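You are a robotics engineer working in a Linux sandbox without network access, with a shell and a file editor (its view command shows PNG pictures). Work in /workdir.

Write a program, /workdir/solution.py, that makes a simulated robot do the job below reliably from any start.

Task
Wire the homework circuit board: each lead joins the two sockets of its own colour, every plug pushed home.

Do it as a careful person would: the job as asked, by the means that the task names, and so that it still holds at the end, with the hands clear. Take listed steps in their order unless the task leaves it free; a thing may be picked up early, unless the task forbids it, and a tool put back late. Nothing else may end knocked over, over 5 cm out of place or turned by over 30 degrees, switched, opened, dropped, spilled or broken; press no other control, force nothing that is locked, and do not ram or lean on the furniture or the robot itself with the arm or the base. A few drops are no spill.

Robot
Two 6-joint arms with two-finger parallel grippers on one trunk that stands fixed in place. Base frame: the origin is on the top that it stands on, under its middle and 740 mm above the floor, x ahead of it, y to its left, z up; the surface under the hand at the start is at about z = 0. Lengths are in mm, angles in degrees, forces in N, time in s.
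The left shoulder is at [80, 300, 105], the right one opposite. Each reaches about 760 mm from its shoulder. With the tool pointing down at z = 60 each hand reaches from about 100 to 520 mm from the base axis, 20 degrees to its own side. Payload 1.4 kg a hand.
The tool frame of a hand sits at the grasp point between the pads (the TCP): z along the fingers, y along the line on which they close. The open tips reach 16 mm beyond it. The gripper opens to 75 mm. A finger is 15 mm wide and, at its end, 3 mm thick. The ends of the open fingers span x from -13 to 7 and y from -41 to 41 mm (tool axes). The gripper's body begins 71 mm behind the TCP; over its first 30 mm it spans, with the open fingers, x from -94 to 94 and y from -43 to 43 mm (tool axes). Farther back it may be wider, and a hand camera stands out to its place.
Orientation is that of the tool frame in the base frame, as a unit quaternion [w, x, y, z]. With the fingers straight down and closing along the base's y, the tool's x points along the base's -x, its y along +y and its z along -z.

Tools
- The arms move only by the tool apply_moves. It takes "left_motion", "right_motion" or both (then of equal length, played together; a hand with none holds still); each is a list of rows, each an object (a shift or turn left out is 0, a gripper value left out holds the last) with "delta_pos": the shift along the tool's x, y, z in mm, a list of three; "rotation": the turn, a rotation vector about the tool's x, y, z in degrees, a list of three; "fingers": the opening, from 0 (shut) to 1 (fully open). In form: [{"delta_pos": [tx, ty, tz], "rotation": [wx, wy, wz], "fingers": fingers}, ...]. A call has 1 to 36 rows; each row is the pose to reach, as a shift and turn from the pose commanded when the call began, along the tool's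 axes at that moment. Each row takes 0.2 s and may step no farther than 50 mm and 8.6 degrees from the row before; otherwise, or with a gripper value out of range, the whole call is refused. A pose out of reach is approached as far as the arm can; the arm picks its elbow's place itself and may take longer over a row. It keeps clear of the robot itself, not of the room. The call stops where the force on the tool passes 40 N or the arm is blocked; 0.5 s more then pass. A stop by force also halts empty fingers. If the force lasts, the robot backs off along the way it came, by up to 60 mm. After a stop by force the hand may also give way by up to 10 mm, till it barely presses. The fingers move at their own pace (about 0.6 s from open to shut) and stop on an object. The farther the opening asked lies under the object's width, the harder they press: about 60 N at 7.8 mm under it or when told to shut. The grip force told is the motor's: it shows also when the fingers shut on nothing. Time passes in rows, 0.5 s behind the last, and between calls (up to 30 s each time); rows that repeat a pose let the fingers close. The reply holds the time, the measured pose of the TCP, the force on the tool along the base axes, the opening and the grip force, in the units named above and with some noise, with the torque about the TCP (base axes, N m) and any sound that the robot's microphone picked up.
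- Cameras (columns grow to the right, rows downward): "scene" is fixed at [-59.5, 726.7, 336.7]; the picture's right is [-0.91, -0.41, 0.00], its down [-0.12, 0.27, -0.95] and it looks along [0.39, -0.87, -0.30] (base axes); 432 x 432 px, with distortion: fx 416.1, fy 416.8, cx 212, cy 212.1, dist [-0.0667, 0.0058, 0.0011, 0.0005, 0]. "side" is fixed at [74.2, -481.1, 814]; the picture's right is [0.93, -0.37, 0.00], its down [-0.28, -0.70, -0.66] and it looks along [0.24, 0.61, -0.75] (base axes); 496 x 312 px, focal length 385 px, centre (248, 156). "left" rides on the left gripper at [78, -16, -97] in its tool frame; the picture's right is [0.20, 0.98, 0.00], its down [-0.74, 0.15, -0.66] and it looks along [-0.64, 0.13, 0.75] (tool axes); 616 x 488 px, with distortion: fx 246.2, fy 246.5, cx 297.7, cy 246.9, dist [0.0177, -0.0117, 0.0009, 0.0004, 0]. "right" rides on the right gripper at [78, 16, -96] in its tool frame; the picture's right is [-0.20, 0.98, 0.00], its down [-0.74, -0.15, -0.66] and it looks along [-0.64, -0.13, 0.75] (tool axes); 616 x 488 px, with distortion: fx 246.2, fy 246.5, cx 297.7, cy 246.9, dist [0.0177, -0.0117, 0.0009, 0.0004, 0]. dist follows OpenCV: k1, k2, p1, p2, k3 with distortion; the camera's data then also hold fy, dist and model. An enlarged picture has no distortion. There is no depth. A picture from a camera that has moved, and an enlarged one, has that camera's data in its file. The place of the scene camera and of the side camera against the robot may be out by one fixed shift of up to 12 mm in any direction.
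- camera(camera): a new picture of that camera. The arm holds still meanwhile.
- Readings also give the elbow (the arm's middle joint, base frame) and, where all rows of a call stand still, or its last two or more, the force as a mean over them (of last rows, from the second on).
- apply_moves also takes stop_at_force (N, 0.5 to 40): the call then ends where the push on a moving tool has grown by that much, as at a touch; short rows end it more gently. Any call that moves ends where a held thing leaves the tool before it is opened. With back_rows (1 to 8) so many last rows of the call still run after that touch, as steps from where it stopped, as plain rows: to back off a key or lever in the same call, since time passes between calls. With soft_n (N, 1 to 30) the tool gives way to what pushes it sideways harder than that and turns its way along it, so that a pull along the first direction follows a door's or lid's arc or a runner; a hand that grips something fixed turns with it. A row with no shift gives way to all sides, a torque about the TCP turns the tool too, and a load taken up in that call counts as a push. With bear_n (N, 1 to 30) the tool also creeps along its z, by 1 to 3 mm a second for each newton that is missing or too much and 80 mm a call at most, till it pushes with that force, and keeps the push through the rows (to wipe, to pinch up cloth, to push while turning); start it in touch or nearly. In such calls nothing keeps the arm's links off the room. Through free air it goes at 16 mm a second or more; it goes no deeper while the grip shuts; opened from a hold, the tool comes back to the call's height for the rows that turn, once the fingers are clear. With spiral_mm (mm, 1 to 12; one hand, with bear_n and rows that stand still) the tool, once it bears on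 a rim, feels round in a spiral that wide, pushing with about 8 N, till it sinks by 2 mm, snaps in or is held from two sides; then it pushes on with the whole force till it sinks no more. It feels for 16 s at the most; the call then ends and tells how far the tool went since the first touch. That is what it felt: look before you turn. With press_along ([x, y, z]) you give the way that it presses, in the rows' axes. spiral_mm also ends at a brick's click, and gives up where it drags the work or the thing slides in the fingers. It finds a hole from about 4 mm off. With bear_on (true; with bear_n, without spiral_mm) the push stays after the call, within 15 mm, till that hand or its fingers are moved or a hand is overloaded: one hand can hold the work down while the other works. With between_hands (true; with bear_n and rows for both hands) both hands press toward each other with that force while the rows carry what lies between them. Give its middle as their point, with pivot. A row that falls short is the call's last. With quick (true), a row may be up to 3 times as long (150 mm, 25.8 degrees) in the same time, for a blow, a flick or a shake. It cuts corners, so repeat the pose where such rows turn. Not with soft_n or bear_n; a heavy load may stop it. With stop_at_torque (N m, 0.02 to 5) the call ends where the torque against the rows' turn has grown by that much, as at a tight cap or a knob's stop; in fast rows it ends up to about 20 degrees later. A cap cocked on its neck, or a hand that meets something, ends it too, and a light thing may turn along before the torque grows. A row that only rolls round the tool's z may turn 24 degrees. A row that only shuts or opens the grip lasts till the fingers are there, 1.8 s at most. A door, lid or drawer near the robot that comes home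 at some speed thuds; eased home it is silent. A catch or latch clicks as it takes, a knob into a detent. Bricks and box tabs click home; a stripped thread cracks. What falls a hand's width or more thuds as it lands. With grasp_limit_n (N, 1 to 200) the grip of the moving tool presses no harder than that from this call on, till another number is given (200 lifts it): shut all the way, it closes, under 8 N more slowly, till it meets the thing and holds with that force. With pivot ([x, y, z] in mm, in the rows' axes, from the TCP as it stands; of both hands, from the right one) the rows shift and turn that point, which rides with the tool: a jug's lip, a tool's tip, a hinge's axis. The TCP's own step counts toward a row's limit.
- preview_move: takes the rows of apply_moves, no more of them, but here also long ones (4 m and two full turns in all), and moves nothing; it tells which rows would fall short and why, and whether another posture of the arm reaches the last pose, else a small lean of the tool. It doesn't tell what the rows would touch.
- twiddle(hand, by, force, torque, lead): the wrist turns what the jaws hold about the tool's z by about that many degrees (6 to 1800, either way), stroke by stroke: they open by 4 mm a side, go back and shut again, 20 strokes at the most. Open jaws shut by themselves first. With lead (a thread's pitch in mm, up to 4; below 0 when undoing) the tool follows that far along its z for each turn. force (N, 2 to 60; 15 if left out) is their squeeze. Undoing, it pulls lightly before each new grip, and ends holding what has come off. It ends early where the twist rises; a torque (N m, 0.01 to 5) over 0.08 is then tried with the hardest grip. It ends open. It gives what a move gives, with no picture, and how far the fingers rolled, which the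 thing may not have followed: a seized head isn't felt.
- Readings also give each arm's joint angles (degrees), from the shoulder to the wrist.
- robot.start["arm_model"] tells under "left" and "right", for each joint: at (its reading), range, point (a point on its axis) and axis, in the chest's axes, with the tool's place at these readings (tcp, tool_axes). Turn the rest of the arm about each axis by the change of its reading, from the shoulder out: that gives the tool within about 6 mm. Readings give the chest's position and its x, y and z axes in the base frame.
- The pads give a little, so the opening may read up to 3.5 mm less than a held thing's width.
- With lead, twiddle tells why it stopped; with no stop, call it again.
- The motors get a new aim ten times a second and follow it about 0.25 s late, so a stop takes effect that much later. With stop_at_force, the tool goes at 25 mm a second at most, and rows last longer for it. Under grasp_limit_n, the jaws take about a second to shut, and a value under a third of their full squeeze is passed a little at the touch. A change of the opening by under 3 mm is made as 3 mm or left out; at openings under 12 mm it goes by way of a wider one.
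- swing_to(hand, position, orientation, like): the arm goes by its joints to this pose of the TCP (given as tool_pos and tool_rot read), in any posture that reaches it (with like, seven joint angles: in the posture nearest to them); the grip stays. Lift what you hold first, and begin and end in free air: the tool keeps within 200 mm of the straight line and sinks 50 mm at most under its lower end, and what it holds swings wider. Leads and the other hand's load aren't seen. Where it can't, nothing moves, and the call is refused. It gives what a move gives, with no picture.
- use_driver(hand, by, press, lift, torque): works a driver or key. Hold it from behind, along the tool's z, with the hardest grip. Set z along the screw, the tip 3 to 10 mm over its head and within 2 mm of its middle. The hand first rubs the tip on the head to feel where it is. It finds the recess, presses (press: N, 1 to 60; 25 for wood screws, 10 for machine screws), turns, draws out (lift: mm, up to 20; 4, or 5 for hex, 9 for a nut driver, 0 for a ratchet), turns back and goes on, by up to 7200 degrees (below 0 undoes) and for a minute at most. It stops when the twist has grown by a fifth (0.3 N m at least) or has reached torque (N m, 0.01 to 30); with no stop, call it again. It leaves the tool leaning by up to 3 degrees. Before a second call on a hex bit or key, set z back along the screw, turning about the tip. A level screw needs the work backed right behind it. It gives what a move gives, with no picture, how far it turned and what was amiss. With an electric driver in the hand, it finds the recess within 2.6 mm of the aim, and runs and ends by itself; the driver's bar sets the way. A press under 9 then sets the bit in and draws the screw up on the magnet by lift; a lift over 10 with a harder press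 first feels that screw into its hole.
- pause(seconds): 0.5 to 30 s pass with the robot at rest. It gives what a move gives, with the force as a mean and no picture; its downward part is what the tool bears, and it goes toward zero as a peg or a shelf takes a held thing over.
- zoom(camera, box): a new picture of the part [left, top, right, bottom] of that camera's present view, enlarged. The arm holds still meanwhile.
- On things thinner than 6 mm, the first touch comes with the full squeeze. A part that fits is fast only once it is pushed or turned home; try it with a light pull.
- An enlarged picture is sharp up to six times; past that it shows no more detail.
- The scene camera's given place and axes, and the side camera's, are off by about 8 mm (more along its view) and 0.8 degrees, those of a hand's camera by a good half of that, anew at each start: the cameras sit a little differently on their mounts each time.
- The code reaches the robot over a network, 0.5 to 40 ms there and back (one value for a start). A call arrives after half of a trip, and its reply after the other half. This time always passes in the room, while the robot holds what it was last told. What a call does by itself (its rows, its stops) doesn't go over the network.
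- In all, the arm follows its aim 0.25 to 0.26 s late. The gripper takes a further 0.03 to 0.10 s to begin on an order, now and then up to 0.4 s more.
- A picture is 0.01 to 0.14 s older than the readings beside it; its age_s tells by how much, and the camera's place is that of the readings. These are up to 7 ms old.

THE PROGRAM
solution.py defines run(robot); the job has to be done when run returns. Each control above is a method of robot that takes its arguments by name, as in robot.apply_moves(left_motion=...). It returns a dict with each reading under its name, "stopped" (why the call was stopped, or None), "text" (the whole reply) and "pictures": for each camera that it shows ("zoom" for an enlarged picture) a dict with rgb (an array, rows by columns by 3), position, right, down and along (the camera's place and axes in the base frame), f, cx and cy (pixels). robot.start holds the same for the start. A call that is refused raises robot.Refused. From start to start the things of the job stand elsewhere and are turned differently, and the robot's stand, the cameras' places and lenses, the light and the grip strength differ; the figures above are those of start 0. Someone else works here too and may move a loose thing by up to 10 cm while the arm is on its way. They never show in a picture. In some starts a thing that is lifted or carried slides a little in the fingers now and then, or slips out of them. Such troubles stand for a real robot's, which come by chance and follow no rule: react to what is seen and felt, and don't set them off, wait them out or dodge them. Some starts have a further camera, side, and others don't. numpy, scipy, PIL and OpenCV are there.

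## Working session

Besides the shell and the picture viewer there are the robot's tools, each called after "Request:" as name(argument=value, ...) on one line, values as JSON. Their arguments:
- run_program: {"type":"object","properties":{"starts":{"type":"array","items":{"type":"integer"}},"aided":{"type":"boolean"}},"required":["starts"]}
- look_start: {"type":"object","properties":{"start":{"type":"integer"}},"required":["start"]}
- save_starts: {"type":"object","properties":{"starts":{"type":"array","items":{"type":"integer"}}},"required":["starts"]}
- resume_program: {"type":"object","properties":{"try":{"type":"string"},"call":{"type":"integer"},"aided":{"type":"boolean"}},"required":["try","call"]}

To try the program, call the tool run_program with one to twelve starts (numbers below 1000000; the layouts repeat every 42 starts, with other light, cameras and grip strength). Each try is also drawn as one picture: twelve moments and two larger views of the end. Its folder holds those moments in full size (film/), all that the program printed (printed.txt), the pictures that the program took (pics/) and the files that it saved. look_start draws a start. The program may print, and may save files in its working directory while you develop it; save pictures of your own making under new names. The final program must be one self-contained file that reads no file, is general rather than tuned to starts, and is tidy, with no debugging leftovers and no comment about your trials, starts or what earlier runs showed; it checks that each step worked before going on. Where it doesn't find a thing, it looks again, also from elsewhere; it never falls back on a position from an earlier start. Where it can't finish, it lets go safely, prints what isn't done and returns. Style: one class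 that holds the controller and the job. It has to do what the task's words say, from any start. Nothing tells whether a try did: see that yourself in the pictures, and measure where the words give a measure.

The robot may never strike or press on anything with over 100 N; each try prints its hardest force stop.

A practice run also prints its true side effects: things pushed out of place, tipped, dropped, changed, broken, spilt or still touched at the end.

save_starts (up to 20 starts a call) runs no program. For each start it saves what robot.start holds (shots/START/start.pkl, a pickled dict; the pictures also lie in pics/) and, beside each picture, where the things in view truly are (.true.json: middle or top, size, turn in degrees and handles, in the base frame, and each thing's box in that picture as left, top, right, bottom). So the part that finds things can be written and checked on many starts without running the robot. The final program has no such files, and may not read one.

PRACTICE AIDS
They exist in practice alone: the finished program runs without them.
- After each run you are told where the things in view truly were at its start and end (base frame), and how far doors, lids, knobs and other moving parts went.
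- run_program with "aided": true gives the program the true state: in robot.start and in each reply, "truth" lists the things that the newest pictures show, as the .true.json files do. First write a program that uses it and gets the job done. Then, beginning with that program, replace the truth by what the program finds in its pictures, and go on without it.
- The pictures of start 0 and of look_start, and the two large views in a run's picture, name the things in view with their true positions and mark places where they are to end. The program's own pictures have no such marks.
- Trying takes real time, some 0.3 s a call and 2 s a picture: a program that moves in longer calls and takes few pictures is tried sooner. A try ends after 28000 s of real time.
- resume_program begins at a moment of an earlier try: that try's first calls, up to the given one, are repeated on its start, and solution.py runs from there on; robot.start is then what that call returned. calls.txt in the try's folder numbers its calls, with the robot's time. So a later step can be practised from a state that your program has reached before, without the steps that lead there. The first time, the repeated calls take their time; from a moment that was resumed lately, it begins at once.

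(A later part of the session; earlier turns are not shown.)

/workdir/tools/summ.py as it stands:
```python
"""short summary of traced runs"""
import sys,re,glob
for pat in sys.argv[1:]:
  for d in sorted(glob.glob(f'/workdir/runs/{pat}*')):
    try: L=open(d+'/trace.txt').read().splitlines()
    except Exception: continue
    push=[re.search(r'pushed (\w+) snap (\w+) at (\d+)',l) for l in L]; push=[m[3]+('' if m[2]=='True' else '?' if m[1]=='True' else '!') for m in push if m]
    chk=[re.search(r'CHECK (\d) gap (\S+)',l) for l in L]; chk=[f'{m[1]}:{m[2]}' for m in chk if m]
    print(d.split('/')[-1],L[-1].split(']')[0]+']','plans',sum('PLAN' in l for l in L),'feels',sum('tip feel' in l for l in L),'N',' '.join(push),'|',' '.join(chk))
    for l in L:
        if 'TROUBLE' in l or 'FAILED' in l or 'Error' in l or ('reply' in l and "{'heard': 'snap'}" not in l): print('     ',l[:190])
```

Request:
run_program(starts=[52,59,62,63,64,65,66,67,68,69,70,71], aided=true)

```text
start 52: the program ran to its end; ended at 1018 s after 740 calls; force stops 0; side effects: none; picture: runs/038_start52/film.png
truly, at the start (base frame, mm): yellow test lead middle [129.0, 57.0, 6.0]; yellow banana plug middle [100.0, 181.0, 6.0], turned 6.0 degrees; yellow banana plug middle [140.0, 186.0, 6.0], turned 6.0 degrees; blue test lead middle [187.0, 36.0, 5.0]; blue banana plug middle [171.0, 162.0, 6.0], turned 0.0 degrees; blue banana plug middle [213.0, 162.0, 6.0], turned 0.0 degrees; red test lead middle [290.0, -165.0, 4.0]; red banana plug middle [176.0, -189.0, 6.0], turned 94.0 degrees; red banana plug middle [174.0, -148.0, 6.0], turned 94.0 degrees; black test lead middle [252.0, 48.0, 4.0]; black banana plug middle [240.0, 167.0, 6.0], turned 0.0 degrees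; black banana plug middle [281.0, 166.0, 6.0], turned 0.0 degrees; homework circuit board middle [383.0, 44.0, 62.0], turned -82.0 degrees; yellow fish t-shirt middle [376.0, 578.0, 32.0], its own corners (two of the hem, then the upper outer ends) [[358.0, 569.0, 21.0], [379.0, 563.0, 1.0], [395.0, 638.0, 1.0], [400.0, 473.0, 8.0]], the middle of its top edge [438.0, 574.0, 1.0], 19% lying open
truly, at the end (base frame, mm): yellow test lead middle [207.0, 42.0, 26.0]; yellow banana plug middle [304.0, 177.0, 45.0], turned -82.0 degrees; yellow banana plug middle [333.0, -26.0, 45.0], turned -81.0 degrees; blue test lead middle [225.0, 5.0, 32.0]; blue banana plug middle [310.0, 137.0, 45.0], turned 98.0 degrees; blue banana plug middle [338.0, -66.0, 45.0], turned -82.0 degrees; red test lead middle [296.0, 57.0, 46.0]; red banana plug middle [315.0, 96.0, 45.0], turned -82.0 degrees; red banana plug middle [327.0, 15.0, 45.0], turned 98.0 degrees; black test lead middle [247.0, -50.0, 19.0]; black banana plug middle [344.0, -107.0, 45.0], turned -82.0 degrees; black banana plug middle [321.0, 55.0, 45.0], turned -81.0 degrees; yellow fish t-shirt middle [376.0, 578.0, 32.0], its own corners (two of the hem, then the upper outer ends) [[358.0, 569.0, 21.0], [379.0, 563.0, 1.0], [395.0, 638.0, 1.0], [400.0, 473.0, 8.0]], the middle of its top edge [438.0, 574.0, 1.0], 19% lying open; homework circuit board middle [383.0, 44.0, 62.0], turned -82.0 degrees
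seated [0, 1, 2, 3, 4, 5, 6, 7] calls 740 real 1460 s

start 59: the program ran to its end; ended at 1081 s after 793 calls; force stops 0; side effects: none; picture: runs/038_start59/film.png
truly, at the start (base frame, mm): yellow test lead middle [256.0, 170.0, 3.0]; yellow banana plug middle [160.0, 258.0, 6.0], turned 38.0 degrees; yellow banana plug middle [191.0, 283.0, 6.0], turned 38.0 degrees; blue test lead middle [244.0, 25.0, 5.0]; blue banana plug middle [218.0, 167.0, 7.0], turned 8.0 degrees; blue banana plug middle [276.0, 130.0, 6.0], turned 5.0 degrees; red test lead middle [260.0, -165.0, 5.0]; red banana plug middle [143.0, -180.0, 6.0], turned 88.0 degrees; red banana plug middle [145.0, -139.0, 6.0], turned 88.0 degrees; black test lead middle [278.0, 162.0, 5.0]; black banana plug middle [288.0, 282.0, 6.0], turned -14.0 degrees; black banana plug middle [327.0, 272.0, 6.0], turned -13.0 degrees; homework circuit board middle [449.0, 105.0, 62.0], turned -77.0 degrees; yellow fish t-shirt middle [426.0, 628.0, 32.0], its own corners (two of the hem, then the upper outer ends) [[408.0, 619.0, 21.0], [429.0, 613.0, 1.0], [445.0, 688.0, 1.0], [450.0, 523.0, 8.0]], the middle of its top edge [488.0, 624.0, 1.0], 19% lying open
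truly, at the end (base frame, mm): yellow test lead middle [321.0, 83.0, 35.0]; yellow banana plug middle [404.0, 32.0, 45.0], turned -77.0 degrees; yellow banana plug middle [359.0, 232.0, 45.0], turned -77.0 degrees; blue test lead middle [328.0, 55.0, 35.0]; blue banana plug middle [413.0, -8.0, 45.0], turned 99.0 degrees; blue banana plug middle [368.0, 192.0, 45.0], turned 104.0 degrees; red test lead middle [311.0, 109.0, 28.0]; red banana plug middle [376.0, 152.0, 45.0], turned -77.0 degrees; red banana plug middle [395.0, 72.0, 45.0], turned 103.0 degrees; black test lead middle [358.0, 9.0, 27.0]; black banana plug middle [386.0, 112.0, 45.0], turned -77.0 degrees; black banana plug middle [422.0, -48.0, 45.0], turned -77.0 degrees; yellow fish t-shirt middle [426.0, 628.0, 32.0], its own corners (two of the hem, then the upper outer ends) [[408.0, 619.0, 21.0], [429.0, 613.0, 1.0], [445.0, 688.0, 1.0], [450.0, 523.0, 8.0]], the middle of its top edge [488.0, 624.0, 1.0], 19% lying open; homework circuit board middle [449.0, 105.0, 62.0], turned -77.0 degrees
the black plug cannot be pushed in as it is held
the fingers did not close on the yellow plug alone
seated [0, 1, 2, 3, 4, 5, 6, 7] calls 793 real 1759 s

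start 62: the program ran to its end; ended at 901 s after 641 calls; force stops 0; side effects: none; picture: runs/038_start62/film.png
truly, at the start (base frame, mm): yellow test lead middle [227.0, 54.0, 5.0]; yellow banana plug middle [201.0, 182.0, 6.0], turned 0.0 degrees; yellow banana plug middle [243.0, 181.0, 6.0], turned 0.0 degrees; blue test lead middle [294.0, 36.0, 4.0]; blue banana plug middle [271.0, 162.0, 6.0], turned 0.0 degrees; blue banana plug middle [313.0, 162.0, 6.0], turned 0.0 degrees; red test lead middle [390.0, -83.0, 4.0]; red banana plug middle [282.0, -128.0, 6.0], turned 104.0 degrees; red banana plug middle [272.0, -88.0, 6.0], turned 104.0 degrees; black test lead middle [348.0, 25.0, 4.0]; black banana plug middle [352.0, 144.0, 6.0], turned -9.0 degrees; black banana plug middle [391.0, 138.0, 6.0], turned -8.0 degrees; homework circuit board middle [516.0, 82.0, 62.0], turned -86.0 degrees; yellow fish t-shirt middle [476.0, 578.0, 32.0], its own corners (two of the hem, then the upper outer ends) [[458.0, 569.0, 21.0], [479.0, 563.0, 1.0], [495.0, 638.0, 1.0], [500.0, 473.0, 8.0]], the middle of its top edge [538.0, 574.0, 1.0], 19% lying open
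truly, at the end (base frame, mm): yellow test lead middle [339.0, 97.0, 28.0]; yellow banana plug middle [446.0, 221.0, 45.0], turned -85.0 degrees; yellow banana plug middle [461.0, 16.0, 45.0], turned -86.0 degrees; blue test lead middle [355.0, 67.0, 31.0]; blue banana plug middle [464.0, -25.0, 45.0], turned -85.0 degrees; blue banana plug middle [449.0, 180.0, 45.0], turned 94.0 degrees; red test lead middle [394.0, 68.0, 28.0]; red banana plug middle [451.0, 139.0, 45.0], turned -86.0 degrees; red banana plug middle [458.0, 57.0, 45.0], turned 94.0 degrees; black test lead middle [374.0, 13.0, 23.0]; black banana plug middle [467.0, -66.0, 45.0], turned -85.0 degrees; black banana plug middle [455.0, 98.0, 45.0], turned -84.0 degrees; yellow fish t-shirt middle [476.0, 578.0, 32.0], its own corners (two of the hem, then the upper outer ends) [[458.0, 569.0, 21.0], [479.0, 563.0, 1.0], [495.0, 638.0, 1.0], [500.0, 473.0, 8.0]], the middle of its top edge [538.0, 574.0, 1.0], 19% lying open; homework circuit board middle [516.0, 82.0, 62.0], turned -86.0 degrees
seated [0, 1, 2, 3, 4, 5, 6, 7] calls 641 real 1219 s

start 63: the program ran to its end; ended at 906 s after 651 calls; force stops 0; side effects: none; picture: runs/038_start63/film.png
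truly, at the start (base frame, mm): yellow test lead middle [168.0, 35.0, 6.0]; yellow banana plug middle [153.0, 162.0, 6.0], turned 0.0 degrees; yellow banana plug middle [193.0, 162.0, 6.0], turned 0.0 degrees; blue test lead middle [238.0, 36.0, 5.0]; blue banana plug middle [221.0, 162.0, 6.0], turned 0.0 degrees; blue banana plug middle [263.0, 162.0, 6.0], turned 0.0 degrees; red test lead middle [337.0, -252.0, 5.0]; red banana plug middle [221.0, -267.0, 6.0], turned 89.0 degrees; red banana plug middle [222.0, -227.0, 6.0], turned 88.0 degrees; black test lead middle [294.0, 112.0, 6.0]; black banana plug middle [296.0, 231.0, 6.0], turned -7.0 degrees; black banana plug middle [336.0, 226.0, 6.0], turned -7.0 degrees; homework circuit board middle [473.0, 65.0, 62.0], turned -87.0 degrees; yellow fish t-shirt middle [426.0, 578.0, 32.0], its own corners (two of the hem, then the upper outer ends) [[408.0, 569.0, 21.0], [429.0, 563.0, 1.0], [445.0, 638.0, 1.0], [450.0, 473.0, 8.0]], the middle of its top edge [488.0, 574.0, 1.0], 19% lying open
truly, at the end (base frame, mm): yellow test lead middle [306.0, 87.0, 33.0]; yellow banana plug middle [416.0, 1.0, 45.0], turned -87.0 degrees; yellow banana plug middle [406.0, 206.0, 45.0], turned 90.0 degrees; blue test lead middle [302.0, 62.0, 36.0]; blue banana plug middle [408.0, 165.0, 45.0], turned 91.0 degrees; blue banana plug middle [418.0, -40.0, 45.0], turned 90.0 degrees; red test lead middle [305.0, 68.0, 19.0]; red banana plug middle [414.0, 42.0, 45.0], turned 93.0 degrees; red banana plug middle [410.0, 124.0, 45.0], turned -87.0 degrees; black test lead middle [324.0, -3.0, 25.0]; black banana plug middle [420.0, -81.0, 45.0], turned -86.0 degrees; black banana plug middle [412.0, 83.0, 45.0],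 turned -86.0 degrees; homework circuit board middle [473.0, 65.0, 62.0], turned -87.0 degrees
seated [0, 1, 2, 3, 4, 5, 6, 7] calls 651 real 1295 s

start 64: the program ran to its end; ended at 1000 s after 743 calls; force stops 0; side effects: none; picture: runs/038_start64/film.png
truly, at the start (base frame, mm): yellow test lead middle [203.0, 133.0, 5.0]; yellow banana plug middle [150.0, 252.0, 6.0], turned 10.0 degrees; yellow banana plug middle [190.0, 259.0, 6.0], turned 11.0 degrees; blue test lead middle [245.0, 86.0, 4.0]; blue banana plug middle [223.0, 212.0, 6.0], turned 0.0 degrees; blue banana plug middle [263.0, 212.0, 6.0], turned 0.0 degrees; red test lead middle [278.0, -160.0, 5.0]; red banana plug middle [163.0, -186.0, 6.0], turned 94.0 degrees; red banana plug middle [161.0, -146.0, 6.0], turned 93.0 degrees; black test lead middle [365.0, 133.0, 3.0]; black banana plug middle [305.0, 238.0, 6.0], turned 22.0 degrees; black banana plug middle [342.0, 253.0, 6.0], turned 22.0 degrees; homework circuit board middle [445.0, 163.0, 63.0], turned -86.0 degrees; yellow fish t-shirt middle [426.0, 628.0, 32.0], its own corners (two of the hem, then the upper outer ends) [[408.0, 619.0, 21.0], [429.0, 613.0, 1.0], [445.0, 688.0, 1.0], [450.0, 523.0, 8.0]], the middle of its top edge [488.0, 624.0, 1.0], 19% lying open
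truly, at the end (base frame, mm): yellow test lead middle [269.0, 178.0, 25.0]; yellow banana plug middle [378.0, 303.0, 45.0], turned -87.0 degrees; yellow banana plug middle [388.0, 98.0, 45.0], turned -87.0 degrees; blue test lead middle [271.0, 160.0, 26.0]; blue banana plug middle [380.0, 262.0, 45.0], turned 89.0 degrees; blue banana plug middle [390.0, 58.0, 45.0], turned 92.0 degrees; red test lead middle [299.0, 138.0, 20.0]; red banana plug middle [386.0, 139.0, 45.0], turned 93.0 degrees; red banana plug middle [382.0, 221.0, 45.0], turned -87.0 degrees; black test lead middle [278.0, 83.0, 23.0]; black banana plug middle [392.0, 17.0, 45.0], turned -88.0 degrees; black banana plug middle [383.0, 180.0, 45.0], turned -88.0 degrees; yellow fish t-shirt middle [426.0, 628.0, 32.0], its own corners (two of the hem, then the upper outer ends) [[408.0, 619.0, 21.0], [429.0, 613.0, 1.0], [445.0, 688.0, 1.0], [450.0, 523.0, 8.0]], the middle of its top edge [488.0, 624.0, 1.0], 19% lying open; homework circuit board middle [445.0, 163.0, 62.0], turned -87.0 degrees
the fingers did not close on the red plug alone
seated [0, 1, 2, 3, 4, 5, 6, 7] calls 743 real 1538 s

start 65: the program ran to its end; ended at 1498 s after 1072 calls; force stops 0; side effects: none; picture: runs/038_start65/film.png
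truly, at the start (base frame, mm): yellow test lead middle [218.0, -15.0, 6.0]; yellow banana plug middle [203.0, 112.0, 6.0], turned 0.0 degrees; yellow banana plug middle [243.0, 112.0, 6.0], turned 0.0 degrees; blue test lead middle [287.0, -14.0, 5.0]; blue banana plug middle [271.0, 112.0, 6.0], turned 0.0 degrees; blue banana plug middle [311.0, 112.0, 6.0], turned 0.0 degrees; red test lead middle [358.0, -309.0, 5.0]; red banana plug middle [240.0, -309.0, 6.0], turned 81.0 degrees; red banana plug middle [247.0, -269.0, 6.0], turned 80.0 degrees; black test lead middle [359.0, -33.0, 3.0]; black banana plug middle [341.0, 85.0, 6.0], turned 2.0 degrees; black banana plug middle [382.0, 86.0, 6.0], turned 2.0 degrees; homework circuit board middle [461.0, 68.0, 62.0], turned -89.0 degrees; yellow fish t-shirt middle [476.0, 528.0, 32.0], its own corners (two of the hem, then the upper outer ends) [[458.0, 519.0, 21.0], [479.0, 513.0, 1.0], [495.0, 588.0, 1.0], [500.0, 423.0, 8.0]], the middle of its top edge [538.0, 524.0, 1.0], 19% lying open
truly, at the end (base frame, mm): yellow test lead middle [296.0, 93.0, 29.0]; yellow banana plug middle [401.0, 7.0, 45.0], turned -88.0 degrees; yellow banana plug middle [394.0, 212.0, 45.0], turned -87.0 degrees; blue test lead middle [287.0, 79.0, 24.0]; blue banana plug middle [395.0, 171.0, 45.0], turned -88.0 degrees; blue banana plug middle [402.0, -34.0, 45.0], turned -87.0 degrees; red test lead middle [301.0, 113.0, 35.0]; red banana plug middle [399.0, 48.0, 45.0], turned 92.0 degrees; red banana plug middle [396.0, 130.0, 45.0], turned -88.0 degrees; black test lead middle [341.0, 18.0, 31.0]; black banana plug middle [397.0, 89.0, 45.0], turned -87.0 degrees; black banana plug middle [403.0, -75.0, 45.0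], turned -87.0 degrees; yellow fish t-shirt middle [476.0, 528.0, 32.0], its own corners (two of the hem, then the upper outer ends) [[458.0, 519.0, 21.0], [479.0, 513.0, 1.0], [495.0, 588.0, 1.0], [500.0, 423.0, 8.0]], the middle of its top edge [538.0, 524.0, 1.0], 19% lying open; homework circuit board middle [459.0, 70.0, 62.0], turned -88.0 degrees
something holds the left hand back
something holds the left hand back
something holds the left hand back
the black plug is not where it was seen
the fingers did not close on the black plug alone
something holds the right hand back
something holds the right hand back
something holds the right hand back
something holds the right hand back
something holds the right hand back
something holds the right hand back
something holds the right hand back
something holds the right hand back
something holds the right hand back
something holds the left hand back
the black plug did not go into its socket
seated [0, 1, 2, 3, 4, 5, 6, 7] calls 1072 real 2723 s

start 66: the program ran to its end; ended at 1411 s after 1002 calls; force stops 0; side effects: none; picture: runs/038_start66/film.png
truly, at the start (base frame, mm): yellow test lead middle [168.0, 85.0, 6.0]; yellow banana plug middle [153.0, 212.0, 6.0], turned 0.0 degrees; yellow banana plug middle [193.0, 212.0, 6.0], turned 0.0 degrees; blue test lead middle [237.0, 86.0, 4.0]; blue banana plug middle [221.0, 212.0, 6.0], turned 0.0 degrees; blue banana plug middle [263.0, 212.0, 6.0], turned 0.0 degrees; red test lead middle [341.0, -76.0, 5.0]; red banana plug middle [232.0, -120.0, 6.0], turned 102.0 degrees; red banana plug middle [224.0, -80.0, 6.0], turned 102.0 degrees; black test lead middle [300.0, 104.0, 4.0]; black banana plug middle [293.0, 223.0, 6.0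], turned -3.0 degrees; black banana plug middle [333.0, 221.0, 6.0], turned -3.0 degrees; homework circuit board middle [416.0, 149.0, 62.0], turned -91.0 degrees; yellow fish t-shirt middle [426.0, 628.0, 32.0], its own corners (two of the hem, then the upper outer ends) [[408.0, 619.0, 21.0], [429.0, 613.0, 1.0], [445.0, 688.0, 1.0], [450.0, 523.0, 8.0]], the middle of its top edge [488.0, 624.0, 1.0], 19% lying open
truly, at the end (base frame, mm): yellow test lead middle [243.0, 199.0, 23.0]; yellow banana plug middle [358.0, 293.0, 45.0], turned -91.0 degrees; yellow banana plug middle [354.0, 88.0, 45.0], turned -91.0 degrees; blue test lead middle [263.0, 146.0, 24.0]; blue banana plug middle [355.0, 47.0, 45.0], turned -90.0 degrees; blue banana plug middle [357.0, 252.0, 45.0], turned -89.0 degrees; red test lead middle [301.0, 126.0, 35.0]; red banana plug middle [357.0, 211.0, 45.0], turned -91.0 degrees; red banana plug middle [356.0, 129.0, 45.0], turned -91.0 degrees; black test lead middle [247.0, 82.0, 19.0]; black banana plug middle [356.0, 170.0, 45.0], turned -90.0 degrees; black banana plug middle [354.0, 6.0, 45.0], turned -91.0 degrees; yellow fish t-shirt middle [426.0, 628.0, 32.0], its own corners (two of the hem, then the upper outer ends) [[408.0, 619.0, 21.0], [429.0, 613.0, 1.0], [445.0, 688.0, 1.0], [450.0, 523.0, 8.0]], the middle of its top edge [488.0, 624.0, 1.0], 19% lying open; homework circuit board middle [416.0, 149.0, 62.0], turned -91.0 degrees
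the blue plug did not go into its socket
something holds the right hand back
something holds the right hand back
the fingers did not close on the blue plug alone
the blue plug did not go into its socket
something holds the right hand back
something holds the right hand back
seated [0, 1, 2, 3, 4, 5, 6, 7] calls 1002 real 2740 s

start 67: the program ran to its end; ended at 959 s after 673 calls; force stops 0; side effects: none; picture: runs/038_start67/film.png
truly, at the start (base frame, mm): yellow test lead middle [168.0, 35.0, 6.0]; yellow banana plug middle [153.0, 162.0, 6.0], turned 0.0 degrees; yellow banana plug middle [193.0, 162.0, 6.0], turned 0.0 degrees; blue test lead middle [237.0, 36.0, 4.0]; blue banana plug middle [221.0, 162.0, 6.0], turned 0.0 degrees; blue banana plug middle [262.0, 162.0, 6.0], turned 0.0 degrees; red test lead middle [254.0, -244.0, 5.0]; red banana plug middle [137.0, -242.0, 6.0], turned 80.0 degrees; red banana plug middle [144.0, -203.0, 6.0], turned 80.0 degrees; black test lead middle [303.0, 44.0, 4.0]; black banana plug middle [290.0, 162.0, 6.0], turned 0.0 degrees; black banana plug middle [331.0, 162.0, 6.0], turned 0.0 degrees; homework circuit board middle [458.0, 49.0, 62.0], turned -107.0 degrees; yellow fish t-shirt middle [426.0, 578.0, 32.0], its own corners (two of the hem, then the upper outer ends) [[408.0, 569.0, 21.0], [429.0, 563.0, 1.0], [445.0, 638.0, 1.0], [450.0, 473.0, 8.0]], the middle of its top edge [488.0, 574.0, 1.0], 19% lying open
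truly, at the end (base frame, mm): yellow test lead middle [319.0, 127.0, 31.0]; yellow banana plug middle [382.0, 8.0, 45.0], turned -107.0 degrees; yellow banana plug middle [443.0, 204.0, 45.0], turned -107.0 degrees; blue test lead middle [294.0, 94.0, 31.0]; blue banana plug middle [370.0, -31.0, 45.0], turned -107.0 degrees; blue banana plug middle [431.0, 165.0, 45.0], turned -97.0 degrees; red test lead middle [302.0, 113.0, 23.0]; red banana plug middle [394.0, 47.0, 45.0], turned 73.0 degrees; red banana plug middle [419.0, 126.0, 45.0], turned -108.0 degrees; black test lead middle [292.0, 36.0, 28.0]; black banana plug middle [357.0, -70.0, 45.0], turned -107.0 degrees; black banana plug middle [407.0, 87.0, 45.0], turned -107.0 degrees; yellow fish t-shirt middle [426.0, 578.0, 32.0], its own corners (two of the hem, then the upper outer ends) [[408.0, 569.0, 21.0], [429.0, 563.0, 1.0], [445.0, 638.0, 1.0], [450.0, 473.0, 8.0]], the middle of its top edge [488.0, 574.0, 1.0], 19% lying open; homework circuit board middle [458.0, 49.0, 62.0], turned -107.0 degrees
seated [0, 1, 2, 3, 4, 5, 6, 7] calls 673 real 1399 s

start 68: the program ran to its end; ended at 1000 s after 708 calls; force stops 0; side effects: none; picture: runs/038_start68/film.png
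truly, at the start (base frame, mm): yellow test lead middle [118.0, -15.0, 6.0]; yellow banana plug middle [103.0, 112.0, 6.0], turned 0.0 degrees; yellow banana plug middle [143.0, 112.0, 6.0], turned 0.0 degrees; blue test lead middle [187.0, -14.0, 5.0]; blue banana plug middle [171.0, 112.0, 6.0], turned 0.0 degrees; blue banana plug middle [211.0, 112.0, 6.0], turned 0.0 degrees; red test lead middle [291.0, -214.0, 5.0]; red banana plug middle [180.0, -254.0, 6.0], turned 100.0 degrees; red banana plug middle [174.0, -214.0, 6.0], turned 100.0 degrees; black test lead middle [292.0, 11.0, 3.0]; black banana plug middle [248.0, 122.0, 6.0], turned 15.0 degrees; black banana plug middle [288.0, 132.0, 6.0], turned 15.0 degrees; yellow fish t-shirt middle [376.0, 528.0, 32.0], its own corners (two of the hem, then the upper outer ends) [[358.0, 519.0, 21.0], [379.0, 513.0, 1.0], [395.0, 588.0, 1.0], [400.0, 423.0, 8.0]], the middle of its top edge [438.0, 524.0, 1.0], 19% lying open; homework circuit board middle [413.0, 41.0, 62.0], turned -76.0 degrees
truly, at the end (base frame, mm): yellow test lead middle [241.0, 34.0, 32.0]; yellow banana plug middle [369.0, -33.0, 45.0], turned -77.0 degrees; yellow banana plug middle [322.0, 167.0, 45.0], turned 103.0 degrees; blue test lead middle [244.0, -4.0, 27.0]; blue banana plug middle [332.0, 127.0, 45.0], turned -76.0 degrees; blue banana plug middle [379.0, -73.0, 45.0], turned -75.0 degrees; red test lead middle [269.0, 9.0, 36.0]; red banana plug middle [360.0, 7.0, 45.0], turned 104.0 degrees; red banana plug middle [341.0, 87.0, 45.0], turned -77.0 degrees; black test lead middle [338.0, -63.0, 19.0]; black banana plug middle [387.0, -113.0, 45.0], turned -76.0 degrees; black banana plug middle [350.0, 47.0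, 45.0], turned -76.0 degrees; yellow fish t-shirt middle [376.0, 528.0, 32.0], its own corners (two of the hem, then the upper outer ends) [[358.0, 519.0, 21.0], [379.0, 513.0, 1.0], [395.0, 588.0, 1.0], [400.0, 423.0, 8.0]], the middle of its top edge [438.0, 524.0, 1.0], 19% lying open; homework circuit board middle [414.0, 41.0, 62.0], turned -77.0 degrees
seated [0, 1, 2, 3, 4, 5, 6, 7] calls 708 real 1347 s

start 69: the program ran to its end; ended at 926 s after 672 calls; force stops 0; side effects: none; picture: runs/038_start69/film.png
truly, at the start (base frame, mm): yellow test lead middle [174.0, 194.0, 6.0]; yellow banana plug middle [215.0, 315.0, 6.0], turned -25.0 degrees; yellow banana plug middle [251.0, 298.0, 6.0], turned -25.0 degrees; blue test lead middle [285.0, 88.0, 4.0]; blue banana plug middle [267.0, 215.0, 6.0], turned -1.0 degrees; blue banana plug middle [309.0, 214.0, 6.0], turned -1.0 degrees; red test lead middle [334.0, -236.0, 5.0]; black test lead middle [351.0, 152.0, 5.0]; black banana plug middle [346.0, 272.0, 6.0], turned -5.0 degrees; black banana plug middle [386.0, 268.0, 6.0], turned -4.0 degrees; homework circuit board middle [467.0, 176.0, 62.0], turned -92.0 degrees; yellow fish t-shirt middle [476.0, 628.0, 32.0], its own corners (two of the hem, then the upper outer ends) [[458.0, 619.0, 21.0], [479.0, 613.0, 1.0], [495.0, 688.0, 1.0], [500.0, 523.0, 8.0]], the middle of its top edge [538.0, 624.0, 1.0], 19% lying open
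truly, at the end (base frame, mm): yellow test lead middle [301.0, 227.0, 28.0]; yellow banana plug middle [427.0, 324.0, 45.0], turned -94.0 degrees; yellow banana plug middle [409.0, 120.0, 45.0], turned -95.0 degrees; blue test lead middle [301.0, 190.0, 25.0]; blue banana plug middle [424.0, 283.0, 45.0], turned -94.0 degrees; blue banana plug middle [407.0, 79.0, 45.0], turned -95.0 degrees; red test lead middle [405.0, 202.0, 42.0]; red banana plug middle [420.0, 242.0, 45.0], turned -93.0 degrees; red banana plug middle [413.0, 161.0, 45.0], turned -95.0 degrees; black test lead middle [311.0, 92.0, 29.0]; black banana plug middle [417.0, 201.0, 45.0], turned -95.0 degrees; black banana plug middle [403.0, 38.0, 45.0], turned -95.0 degrees; homework circuit board middle [475.0, 176.0, 62.0], turned -95.0 degrees; yellow fish t-shirt middle [476.0, 628.0, 32.0], its own corners (two of the hem, then the upper outer ends) [[458.0, 619.0, 21.0], [479.0, 613.0, 1.0], [495.0, 688.0, 1.0], [500.0, 523.0, 8.0]], the middle of its top edge [538.0, 624.0, 1.0], 19% lying open
something holds the right hand back
seated [0, 1, 2, 3, 4, 5, 6, 7] calls 672 real 1445 s

start 70: the program ran to its end; ended at 1009 s after 743 calls; force stops 0; side effects: none; picture: runs/038_start70/film.png
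truly, at the start (base frame, mm): yellow test lead middle [167.0, 85.0, 6.0]; yellow banana plug middle [153.0, 212.0, 6.0], turned 0.0 degrees; yellow banana plug middle [193.0, 212.0, 6.0], turned 0.0 degrees; blue test lead middle [302.0, 167.0, 3.0]; blue banana plug middle [259.0, 287.0, 6.0], turned 12.0 degrees; blue banana plug middle [298.0, 295.0, 6.0], turned 12.0 degrees; red test lead middle [262.0, -222.0, 5.0]; red banana plug middle [146.0, -206.0, 6.0], turned 73.0 degrees; red banana plug middle [158.0, -167.0, 6.0], turned 73.0 degrees; black test lead middle [284.0, 79.0, 4.0]; black banana plug middle [290.0, 197.0, 6.0], turned -7.0 degrees; black banana plug middle [332.0, 191.0, 6.0], turned -6.0 degrees; homework circuit board middle [467.0, 117.0, 62.0], turned -93.0 degrees; yellow fish t-shirt middle [426.0, 628.0, 32.0], its own corners (two of the hem, then the upper outer ends) [[408.0, 619.0, 21.0], [429.0, 613.0, 1.0], [445.0, 688.0, 1.0], [450.0, 523.0, 8.0]], the middle of its top edge [488.0, 624.0, 1.0], 19% lying open
truly, at the end (base frame, mm): yellow test lead middle [293.0, 161.0, 30.0]; yellow banana plug middle [415.0, 263.0, 45.0], turned -93.0 degrees; yellow banana plug middle [404.0, 59.0, 45.0], turned -93.0 degrees; blue test lead middle [349.0, 103.0, 26.0]; blue banana plug middle [401.0, 18.0, 45.0], turned 86.0 degrees; blue banana plug middle [412.0, 222.0, 45.0], turned 86.0 degrees; red test lead middle [332.0, 129.0, 33.0]; red banana plug middle [410.0, 182.0, 45.0], turned -93.0 degrees; red banana plug middle [406.0, 100.0, 45.0], turned 87.0 degrees; black test lead middle [311.0, 62.0, 25.0]; black banana plug middle [399.0, -23.0, 45.0], turned -93.0 degrees; black banana plug middle [408.0, 141.0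, 45.0], turned -89.0 degrees; yellow fish t-shirt middle [426.0, 628.0, 32.0], its own corners (two of the hem, then the upper outer ends) [[408.0, 619.0, 21.0], [429.0, 613.0, 1.0], [445.0, 688.0, 1.0], [450.0, 523.0, 8.0]], the middle of its top edge [488.0, 624.0, 1.0], 19% lying open; homework circuit board middle [467.0, 117.0, 62.0], turned -93.0 degrees
seated [0, 1, 2, 3, 4, 5, 6, 7] calls 743 real 1523 s

start 71: the program ran to its end; ended at 938 s after 706 calls; force stops 0; side effects: none; picture: runs/038_start71/film.png
truly, at the start (base frame, mm): yellow test lead middle [180.0, 125.0, 6.0]; yellow banana plug middle [152.0, 252.0, 6.0], turned 1.0 degrees; yellow banana plug middle [193.0, 252.0, 6.0], turned 2.0 degrees; blue test lead middle [220.0, 169.0, 6.0]; blue banana plug middle [243.0, 295.0, 6.0], turned -21.0 degrees; blue banana plug middle [282.0, 280.0, 6.0], turned -20.0 degrees; red test lead middle [297.0, -194.0, 5.0]; red banana plug middle [181.0, -182.0, 6.0], turned 75.0 degrees; red banana plug middle [191.0, -143.0, 6.0], turned 75.0 degrees; black test lead middle [302.0, 94.0, 3.0]; black banana plug middle [289.0, 212.0, 6.0], turned 0.0 degrees; black banana plug middle [330.0, 212.0, 6.0], turned 0.0 degrees; homework circuit board middle [423.0, 100.0, 62.0], turned -84.0 degrees; yellow fish t-shirt middle [426.0, 628.0, 32.0], its own corners (two of the hem, then the upper outer ends) [[408.0, 619.0, 21.0], [429.0, 613.0, 1.0], [445.0, 688.0, 1.0], [450.0, 523.0, 8.0]], the middle of its top edge [488.0, 624.0, 1.0], 19% lying open
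truly, at the end (base frame, mm): yellow test lead middle [245.0, 112.0, 24.0]; yellow banana plug middle [348.0, 236.0, 45.0], turned -83.0 degrees; yellow banana plug middle [370.0, 33.0, 45.0], turned -83.0 degrees; blue test lead middle [269.0, 80.0, 25.0]; blue banana plug middle [374.0, -8.0, 45.0], turned -84.0 degrees; blue banana plug middle [352.0, 196.0, 45.0], turned -82.0 degrees; red test lead middle [307.0, 93.0, 25.0]; red banana plug middle [366.0, 73.0, 45.0], turned -84.0 degrees; red banana plug middle [357.0, 155.0, 45.0], turned -84.0 degrees; black test lead middle [261.0, 20.0, 18.0]; black banana plug middle [360.0, 114.0, 45.0], turned -82.0 degrees; black banana plug middle [377.0, -49.0, 45.0], turned -83.0 degrees; yellow fish t-shirt middle [426.0, 628.0, 32.0], its own corners (two of the hem, then the upper outer ends) [[408.0, 619.0, 21.0], [429.0, 613.0, 1.0], [445.0, 688.0, 1.0], [450.0, 523.0, 8.0]], the middle of its top edge [488.0, 624.0, 1.0], 19% lying open; homework circuit board middle [423.0, 100.0, 62.0], turned -84.0 degrees
the black plug cannot be pushed in as it is held
seated [0, 1, 2, 3, 4, 5, 6, 7] calls 706 real 1363 s
```

```bash
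cd /workdir && python3 tools/summ.py 038 | cut -c1-230; python3 - <<'EOF'
import re,glob,numpy as np
for d in sorted(glob.glob('runs/038*')):
    a=[]
    for l in open(d+'/trace.txt'):
        m=re.search(r'glide \w+ lags \[(.*?)\]',l)
        if m: a+=[float(x) for x in m[1].split()]
    a=np.array(a); print(d,len(a),np.percentile(a,[50,90,99]),np.sort(a)[-8:])
EOF
```

```text
038_start52 [739 1014s] plans 12 feels 11 N 9 9 13 13 13 9 13 9 | 3:-0.5 7:-0.8 2:-0.5 4:-0.5 6:-0.8 1:-0.5 5:-0.8 0:-0.5 0:-0.5 1:-0.5 2:-0.5 3:-0.2 4:-0.5 5:-0.8 6:-0.8 7:-0.8
038_start59 [793 1081s] plans 13 feels 13 N 9 13 9 9 9 17 9 13 | 3:-0.5 7:-0.5 2:0.5 4:-0.5 6:-0.8 1:-0.8 5:-0.5 0:-0.8 0:-0.8 1:-0.8 2:0.8 3:-0.8 4:-0.5 5:-0.8 6:-1.0 7:-0.2
      [154 214s] TROUBLE the black plug cannot be pushed in as it is held
      [596 818s] TROUBLE the fingers did not close on the yellow plug alone
038_start62 [640 897s] plans 10 feels 9 N 9 13 9 9 9 9 9 9 | 3:-0.8 7:-0.8 2:0.8 4:-0.8 6:-0.5 1:-0.5 5:-0.5 0:-0.2 0:-0.2 1:-0.5 2:0.8 3:-0.5 4:-0.8 5:-0.8 6:-0.5 7:-0.8
038_start63 [650 902s] plans 10 feels 10 N 13 13 13 9 9 9 9 13 | 3:-0.8 7:-0.8 2:-0.5 4:-0.5 6:-0.5 1:-0.5 5:-0.8 0:-0.5 0:-0.5 1:-0.5 2:-0.5 3:-0.8 4:-0.8 5:-0.5 6:-0.8 7:-0.8
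038_start64 [743 1000s] plans 12 feels 11 N 13 13 13 13 9 13 13 13 | 7:-0.8 3:0.8 2:-0.5 4:-0.8 6:-0.8 1:-0.5 5:-0.5 0:-0.8 0:-0.8 1:-0.5 2:-0.5 3:0.8 4:-0.8 5:-0.5 6:-0.5 7:-0.5
      [269 371s] TROUBLE the fingers did not close on the red plug alone
038_start65 [1071 1494s] plans 19 feels 22 N 13 9 13 9 9 9 9 9 | 3:-0.5 2:-0.8 4:-0.8 6:-0.8 1:-0.5 5:-0.5 0:-0.5 7:-1.0 0:-0.5 1:-0.8 2:0.2 3:0.5 4:-0.5 5:-0.5 6:-0.5 7:-0.8
      [132 200s] TROUBLE something holds the left hand back
      [171 252s] TROUBLE the black plug is not where it was seen
      [194 284s] TROUBLE the fingers did not close on the black plug alone
      [703 987s] TROUBLE something holds the right hand back
      [756 1059s] TROUBLE something holds the right hand back
      [815 1135s] TROUBLE something holds the right hand back
      [868 1199s] TROUBLE something holds the left hand back
      [986 1378s] TROUBLE the black plug did not go into its socket
038_start66 [1002 1411s] plans 16 feels 33 N 9 13 9 17 9 9 9 9 | 7:-0.8 3:-0.5 2:-0.5 4:-0.8 5:0.2 0:-0.5 1:-0.5 6:-0.5 0:-0.5 1:-0.5 2:-0.5 3:-0.8 4:-0.5 5:0.5 6:-0.2 7:-0.2
      [438 624s] TROUBLE the blue plug did not go into its socket
      [495 702s]     reply stopped in row 2 (right hand): the held thing left the tool; the commanded pose is now the measured one {}
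      [497 704s] TROUBLE the fingers did not close on the blue plug alone
      [605 869s] TROUBLE the blue plug did not go into its socket
038_start67 [673 959s] plans 10 feels 15 N 13 13 13 9 13 13 13 9 | 7:0.2 3:-0.5 2:-0.5 4:-0.5 6:-0.5 1:-0.2 5:-0.5 0:-0.5 0:-0.2 1:-0.2 2:-0.5 3:-0.5 4:-0.5 5:-0.5 6:-0.5 7:0.5
038_start68 [707 996s] plans 11 feels 11 N 13 13 9 9 9 13 9 13 | 7:0.2 3:-0.8 2:-0.5 4:-0.2 6:-1.0 1:-0.5 5:-0.8 0:-0.5 0:-0.5 1:-0.5 2:-0.5 3:-0.5 4:-0.5 5:-0.8 6:-0.8 7:0.2
038_start69 [672 926s] plans 11 feels 10 N 9 9 9 21 9 13 13 9 | 3:-0.5 7:-0.5 4:-0.2 2:-0.2 1:-0.5 6:-0.8 5:0.8 0:-0.5 0:-0.5 1:-0.5 2:-0.5 3:-0.5 4:-0.5 5:0.5 6:-0.5 7:-0.8
      [395 557s] TROUBLE something holds the right hand back
038_start70 [743 1009s] plans 12 feels 11 N 17 13 9 13 13 9 9 13 | 3:-0.5 7:-0.8 2:-0.5 4:-0.8 6:0.0 1:0.5 5:-0.2 0:-0.5 0:-0.5 1:0.2 2:-0.5 3:-0.5 4:-0.5 5:-0.5 6:-0.2 7:-0.8
038_start71 [706 938s] plans 12 feels 10 N 9 9 9 9 13 17 9 13 | 7:0.0 3:0.8 2:-0.8 4:-0.5 1:-0.5 6:-0.5 5:-1.2 0:-0.5 0:-0.2 1:-0.2 2:-0.2 3:0.8 4:-0.8 5:-0.5 6:-0.5 7:1.0
      [103 143s] TROUBLE the black plug cannot be pushed in as it is held
runs/038_start52 162 [3. 5. 6.] [5. 6. 6. 6. 6. 6. 6. 7.]
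runs/038_start59 189 [2. 5. 8.] [ 6.  6.  6.  6.  7.  8.  8. 10.]
runs/038_start62 135 [3.   5.   6.66] [6. 6. 6. 6. 6. 6. 7. 9.]
runs/038_start63 138 [3. 5. 6.] [6. 6. 6. 6. 6. 6. 6. 8.]
runs/038_start64 153 [ 3.    5.   10.48] [ 6.  6.  7.  8.  8. 10. 11. 12.]
runs/038_start65 261 [ 3.  7. 41.] [26. 27. 34. 35. 37. 47. 49. 70.]
runs/038_start66 232 [ 3.    6.   23.38] [11. 13. 15. 20. 22. 24. 24. 25.]
runs/038_start67 149 [3.   5.   7.52] [ 6.  6.  7.  7.  7.  7.  8. 11.]
runs/038_start68 149 [3. 5. 6.] [6. 6. 6. 6. 6. 6. 6. 8.]
runs/038_start69 137 [2.   4.   5.64] [ 5.  5.  5.  5.  5.  5.  6. 26.]
runs/038_start70 179 [3.   5.   7.22] [6. 6. 6. 6. 7. 7. 8. 9.]
runs/038_start71 156 [3. 4. 5.] [5. 5. 5. 5. 5. 5. 5. 6.]
```

```bash
cd /workdir && for s in 65 66 69; do echo == $s; grep -B3 -A1 "TROUBLE something" runs/038_start$s/trace.txt | cut -c1-200; done; grep -h "glide" runs/038_start6[569]/trace.txt | awk '{ok=0; for(i=6;i<=NF-4;i++){x=$i; gsub(/[][]/,"",x); if(x+0>=15 && x+0<100) ok=1} if(ok) print}' | cut -c1-150
```

```text
== 65
[128 195s]   shut 11.9 56.7
[129 196s]   picked w 10.8 57.0 held [-1.4  0.  15.1]
[132 200s]   glide left lags [ 7. 37.] to [361.  77.  69.]
[132 200s] TROUBLE something holds the left hand back
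[137 208s]   glide left lags [ 7. 34.] to [364.  72.  89.]
--
[699 982s]   shut 11.0 56.6
[700 983s]   picked w 11.0 57.2 held [ 0.6  0.  12.4]
[703 987s]   glide right lags [ 8. 24.] to [331.  98.  65.]
[703 987s] TROUBLE something holds the right hand back
[708 995s]   glide right lags [ 8. 49.] to [334. 110.  83.]
--
[751 1052s]   picked w 11.3 57.9 held [ 0.4 -0.  12.8]
[752 1052s]   held change along 0.1 up 0.3 side -1.1 pitch -0.3 tip 1.1 looks 1
[756 1059s]   glide right lags [ 5.  6. 25.] to [325. 122.  64.]
[756 1059s] TROUBLE something holds the right hand back
[759 1060s]   preview right [212. 177.  16.] 56 True
--
[809 1126s]   picked w 11.0 57.3 held [-1.2  0.  16.9]
[810 1126s]   held change along -4.5 up 1.2 side -0.3 pitch -4.5 tip 4.8 looks 1
[815 1135s]   glide right lags [ 4.  6.  7. 27.] to [322. 129.  69.]
[815 1135s] TROUBLE something holds the right hand back
[817 1135s]   preview right [212. 177.  16.] 53 True
--
[864 1193s]   shut 10.9 51.9
[865 1195s]   picked w 10.9 51.0 held [-1.6 -0.  11.8]
[868 1199s]   glide left lags [ 8. 26.] to [313. 140.  66.]
[868 1199s] TROUBLE something holds the left hand back
[872 1206s]   glide left lags [ 4. 11. 10.] to [290. 202.  53.]
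== 66
== 69
[391 550s]   picked w 11.3 59.7 held [-0.9 -0.  14. ]
[392 550s]   held change along -0.0 up -0.3 side 0.5 pitch -0.9 tip 0.9 looks 1
[395 557s]   glide right lags [ 3. 26.] to [296. 202.  64.]
[395 557s] TROUBLE something holds the right hand back
[400 565s]   glide right lags [1. 4. 4. 6.] to [324.  72.  57.]
[132 200s]   glide left lags [ 7. 37.] to [361.  77.  69.]
[137 208s]   glide left lags [ 7. 34.] to [364.  72.  89.]
[141 216s]   glide left lags [ 8. 47.] to [364.  73.  93.]
[703 987s]   glide right lags [ 8. 24.] to [331.  98.  65.]
[708 995s]   glide right lags [ 8. 49.] to [334. 110.  83.]
[713 1002s]   glide right lags [18. 70.] to [336. 116.  88.]
[756 1059s]   glide right lags [ 5.  6. 25.] to [325. 122.  64.]
[762 1066s]   glide right lags [ 1. 22.] to [325. 129.  77.]
[766 1073s]   glide right lags [ 4. 24.] to [322. 132.  83.]
[815 1135s]   glide right lags [ 4.  6.  7. 27.] to [322. 129.  69.]
[820 1142s]   glide right lags [ 2. 25.] to [319. 132.  80.]
[824 1150s]   glide right lags [ 8. 35.] to [320. 134.  82.]
[868 1199s]   glide left lags [ 8. 26.] to [313. 140.  66.]
[399 547s]   glide right lags [ 4.  4. 13. 15.] to [281.  64.  80.]
[444 638s]   glide right lags [24.] to [313.  45.  58.]
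[448 646s]   glide right lags [24.] to [312.  44.  60.]
[461 660s]   glide right lags [ 9. 20.] to [299.  93. 138.]
[612 884s]   glide right lags [25.] to [309.  46.  57.]
[614 890s]   glide right lags [22.] to [308.  48.  56.]
[395 557s]   glide right lags [ 3. 26.] to [296. 202.  64.]
```

```bash
cd /workdir && awk -F'[][ ]' '$2>=40 && $2<=200' runs/038_start65/trace.txt | grep -v "^.*    tip" | cut -c1-220; cat /tmp/pic.py; grep -n "camera\|zoom" runs/038_start65/calls.txt | awk -F: '$1>100 && $1<200' | cut -c1-80 | tr '\n' ';'
```

```text
[40 68s] survey left [361.  64. 149.] blue(273,105,91|1.14) blue(313,105,91|1.03) black(343,77,97|0.79) black(385,80,96|0.78)
[42 72s] survey left [363. 182. 149.] blue(314,105,91|1.14) black(344,78,95|0.98)
[44 75s] survey left [343.  79. 153.] blue(273,104,90|1.05) blue(313,104,91|1.01) black(342,77,96|0.93)
[45 75s]   inspect black [342.  77.] -> [342.8  77.8   5.7] 92 score 1.19 sup 1.00 true [341.1  81.    6. ] 92 tilt 90
[45 75s] PLAN black [343.  78.] right flip 0.0 skew 0.0 roll 0.0 tilt 35.0 ahead 11.2 open 25.0 cost 0.0 land None
[49 89s]   inspect black [343.  78.] -> [341.4  82.3   5.8] 93 score 1.18 sup 1.00 true [341.1  81.    6. ] 92 tilt 90
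[51 91s]   low look [342.3  79.    6.8] 92 edge 0.63
[54 94s]   touch right off [-1.8  0.6 -0.1] F [1.1, 0.8, 0.6]
[58 98s]   shut 10.9 56.7
[59 99s]   picked w 10.9 57.5 held [-2.7 -0.  14.8]
[60 99s]   held change along 1.9 up -0.4 side 0.4 pitch 0.7 tip 1.9 looks 1
[62 106s]   glide right lags [2. 4.] to [311.  78.  85.]
[63 106s]   held change along -0.0 up 0.1 side -0.0 pitch 0.3 tip 0.2 looks 2
[64 106s]   socket moved [-1.   2.2 -0.1] vs filtered [-0.1  0.2 -0.1] lean [ 0.  -0.1]
[64 106s]   push 3 roll 30.0 holder [20. 88. 36.] hd -60 tilt 60 force 32 cost 2.6
[66 110s]   socket moved [-0.3  0.1 -0.1] vs filtered [-0.   0.1 -0.1] lean [ 0.  -0.1]
[70 114s]   touch left off [ 3.1 -1.1  2.2] F [-0.1, -0.5, -0.3]
[73 119s]   holding [24.7 97.  22.7] F [-3.6, -1.7, 27.9] turn [ 2.3 -0.1  1.1] 
[75 122s]   held change along -0.0 up 0.0 side -0.0 pitch 0.0 tip 0.0 looks 3
[76 122s]   socket moved [ 0.9 -0.9  0.2] vs filtered [ 0.1 -0.1  0.2] lean [-0.  -0.3]
[78 123s]   held change along -0.0 up 0.0 side 0.0 pitch 0.0 tip 0.0 looks 4
[79 123s]   socket moved [ 1.7 -1.3 -0.3] vs filtered [ 0.1 -0.1 -0.3] lean [-0.  -0.2]
[81 126s]   socket moved [ 1.7 -1.5 -0.2] vs filtered [ 0.1 -0.1 -0.2] lean [-0.  -0.1]
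[84 140s]     reply None {'heard': 'snap'}
[86 142s]    pushed True snap True at 13 N grip 57.2
[104 165s]   glide right lags [3. 1. 2. 2. 1. 2. 2. 1. 2. 2. 3.] to [ 268. -399.  190.]
[107 170s] CHECK 3 gap -0.5 fit 206 rim 20 true gap 0.7 board [411.   67.1] 1.0
[107 170s] STEP seated [3]
[109 172s] survey left [287. 149. 146.] blue(313,105,89|0.89) blue(273,105,90|0.88)
[111 176s] survey left [309. -48. 154.] blue(273,105,89|0.99) blue(313,104,89|0.79) black(382,79,45|0.81)
[112 176s]   inspect black [382.  79.] -> [383.2  81.2   5.8] 48 score 1.11 sup 0.84 true [380.3  84.    6. ] 48 tilt 90
[112 176s] PLAN black [383.  81.] left flip 0.0 skew -40.0 roll 0.0 tilt 44.0 ahead 11.2 open 35.0 cost 5.1 land (array([316., 178.,  16.]), 38)
[114 183s]   inspect black [383.  81.] -> [385.6  82.8   5.8] 43 score 0.77 sup 0.61 true [380.3  84.    6. ] 48 tilt 90
[116 184s]   low look [379.6  82.7   6.2] 46 edge 0.68
[119 187s]   touch left off [ 3.1  0.8 -0. ] F [-0.5, 0.9, 1.5]
[124 191s]   touch left off [-1.5 -1.2  0.6] F [1.5, -1.2, -1.4]
[128 195s]   shut 11.9 56.7
[129 196s]   picked w 10.8 57.0 held [-1.4  0.  15.1]
[132 200s]   glide left lags [ 7. 37.] to [361.  77.  69.]
[132 200s] TROUBLE something holds the left hand back
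[137 208s]   glide left lags [ 7. 34.] to [364.  72.  89.]
[141 216s]   glide left lags [ 8. 47.] to [364.  73.  93.]
[143 218s]   glide left lags [11. 14.] to [344.  62.  59.]
[147 222s]   touch left off [ 3.4 -0.4  2. ] F [-1.1, -0.9, 1.3]
[151 228s]   glide left lags [2. 3.] to [356.  93. 156.]
[154 231s]   glide left lags [2. 3. 3.] to [302. 125. 263.]
[154 231s] STEP seated [3]
[157 234s]   glide left lags [2. 3. 1.] to [348.  73. 149.]
[158 234s] survey left [349.  73. 149.] yellow(521,451,-100|0.61) blue(274,103,90|1.09) blue(314,108,86|0.96) black(366,59,4|1.09)
[159 234s]   inspect black [366.  59.] -> [367.4  59.1   6.1] 6 score 0.99 sup 0.71 true [360.1  59.6  28. ] 122 tilt 106
[159 234s] PLAN black [367.  59.] right flip 0.0 skew 0.0 roll 0.0 tilt 40.0 ahead 11.2 open 25.0 cost 2.6 land None
[166 244s]   glide left lags [2. 3. 1. 2. 4. 3. 3.] to [269. 398. 192.]
[169 250s]   inspect black [367.  59.] -> [386.3  61.    6.2] 7 score 0.84 sup 0.45 true [360.1  59.6  28. ] 122 tilt 106
[171 252s] TROUBLE the black plug is not where it was seen
[172 253s] STEP seated [3]
[175 262s] survey left [366.  60. 151.] yellow(414,472,140|0.59) yellow(204,105,92|0.80) yellow(233,109,87|1.25) blue(272,105,95|1.14) blue(313,108,91|1.01) black(376,68,-9|0.83)
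[176 262s]   inspect black [376.  68.] -> [376.9  69.3   5.8] -8 score 1.06 sup 0.84 true [380.   67.9  15. ] 178 tilt 96
[176 262s] PLAN black [377.  69.] left flip 0.0 skew 40.0 roll 0.0 tilt 44.0 ahead 11.2 open 35.0 cost 6.1 land (array([318., 176.,  16.]), 50)
[178 268s]   inspect black [377.  69.] -> [386.7  79.9   6.3] -7 score 0.76 sup 0.58 true [380.   67.9  15. ] 178 tilt 96
[180 270s]   low look [387.9  74.5   8.2] -9 edge 0.66
[183 273s]   touch left off [-5.4 -0.3 24.3] F [-5.8, -1.8, 9.9]
[187 277s]   touch left off [ 0.  -2.  -3.8] F [0.9, -0.3, 0.8]
[191 280s]   touch left off [-1.3  1.1 -2.1] F [0.2, 0.9, -0.6]
[192 282s]   shut 7.4 0.1
[194 284s] TROUBLE the fingers did not close on the black plug alone
[196 285s] STEP seated [3]
import sys; sys.path.insert(0,'/workdir/tools')
from offline import *; from mont import mont
fs=[];lab=[]
for a in sys.argv[2:]:
    run,ns=a.split(':'); w,recs=replay(run)
    for n in ns.split(','): fs.append(recs[int(n)][1]); lab.append(run+':'+n)
mont(fs,min(len(fs),int(sys.argv[1])),'/workdir/viz/a.png',0.7,lab)
106:106 169.8 s camera;107:107 169.9 s zoom;109:109 172.2 s camera;111:111 176.2 s camera;112:112 177.2 s zoom;114:114 182.7 s zoom;116:116 184.2 s zoom;158:158 234.3 s camera;159:159 235.3 s zoom;169:169 250.3 s zoom;171:171 252.0 s zoom;175:175 261.9 s camera;176:176 262.9 s zoom;178:178 268.2 s zoom;180:180 269.9 s zoom;
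```

```bash
cd /workdir && python3 /tmp/pic.py 3 038_start65:44,60,79,106,111,116,158,175,176
```

```text
(no output)
```

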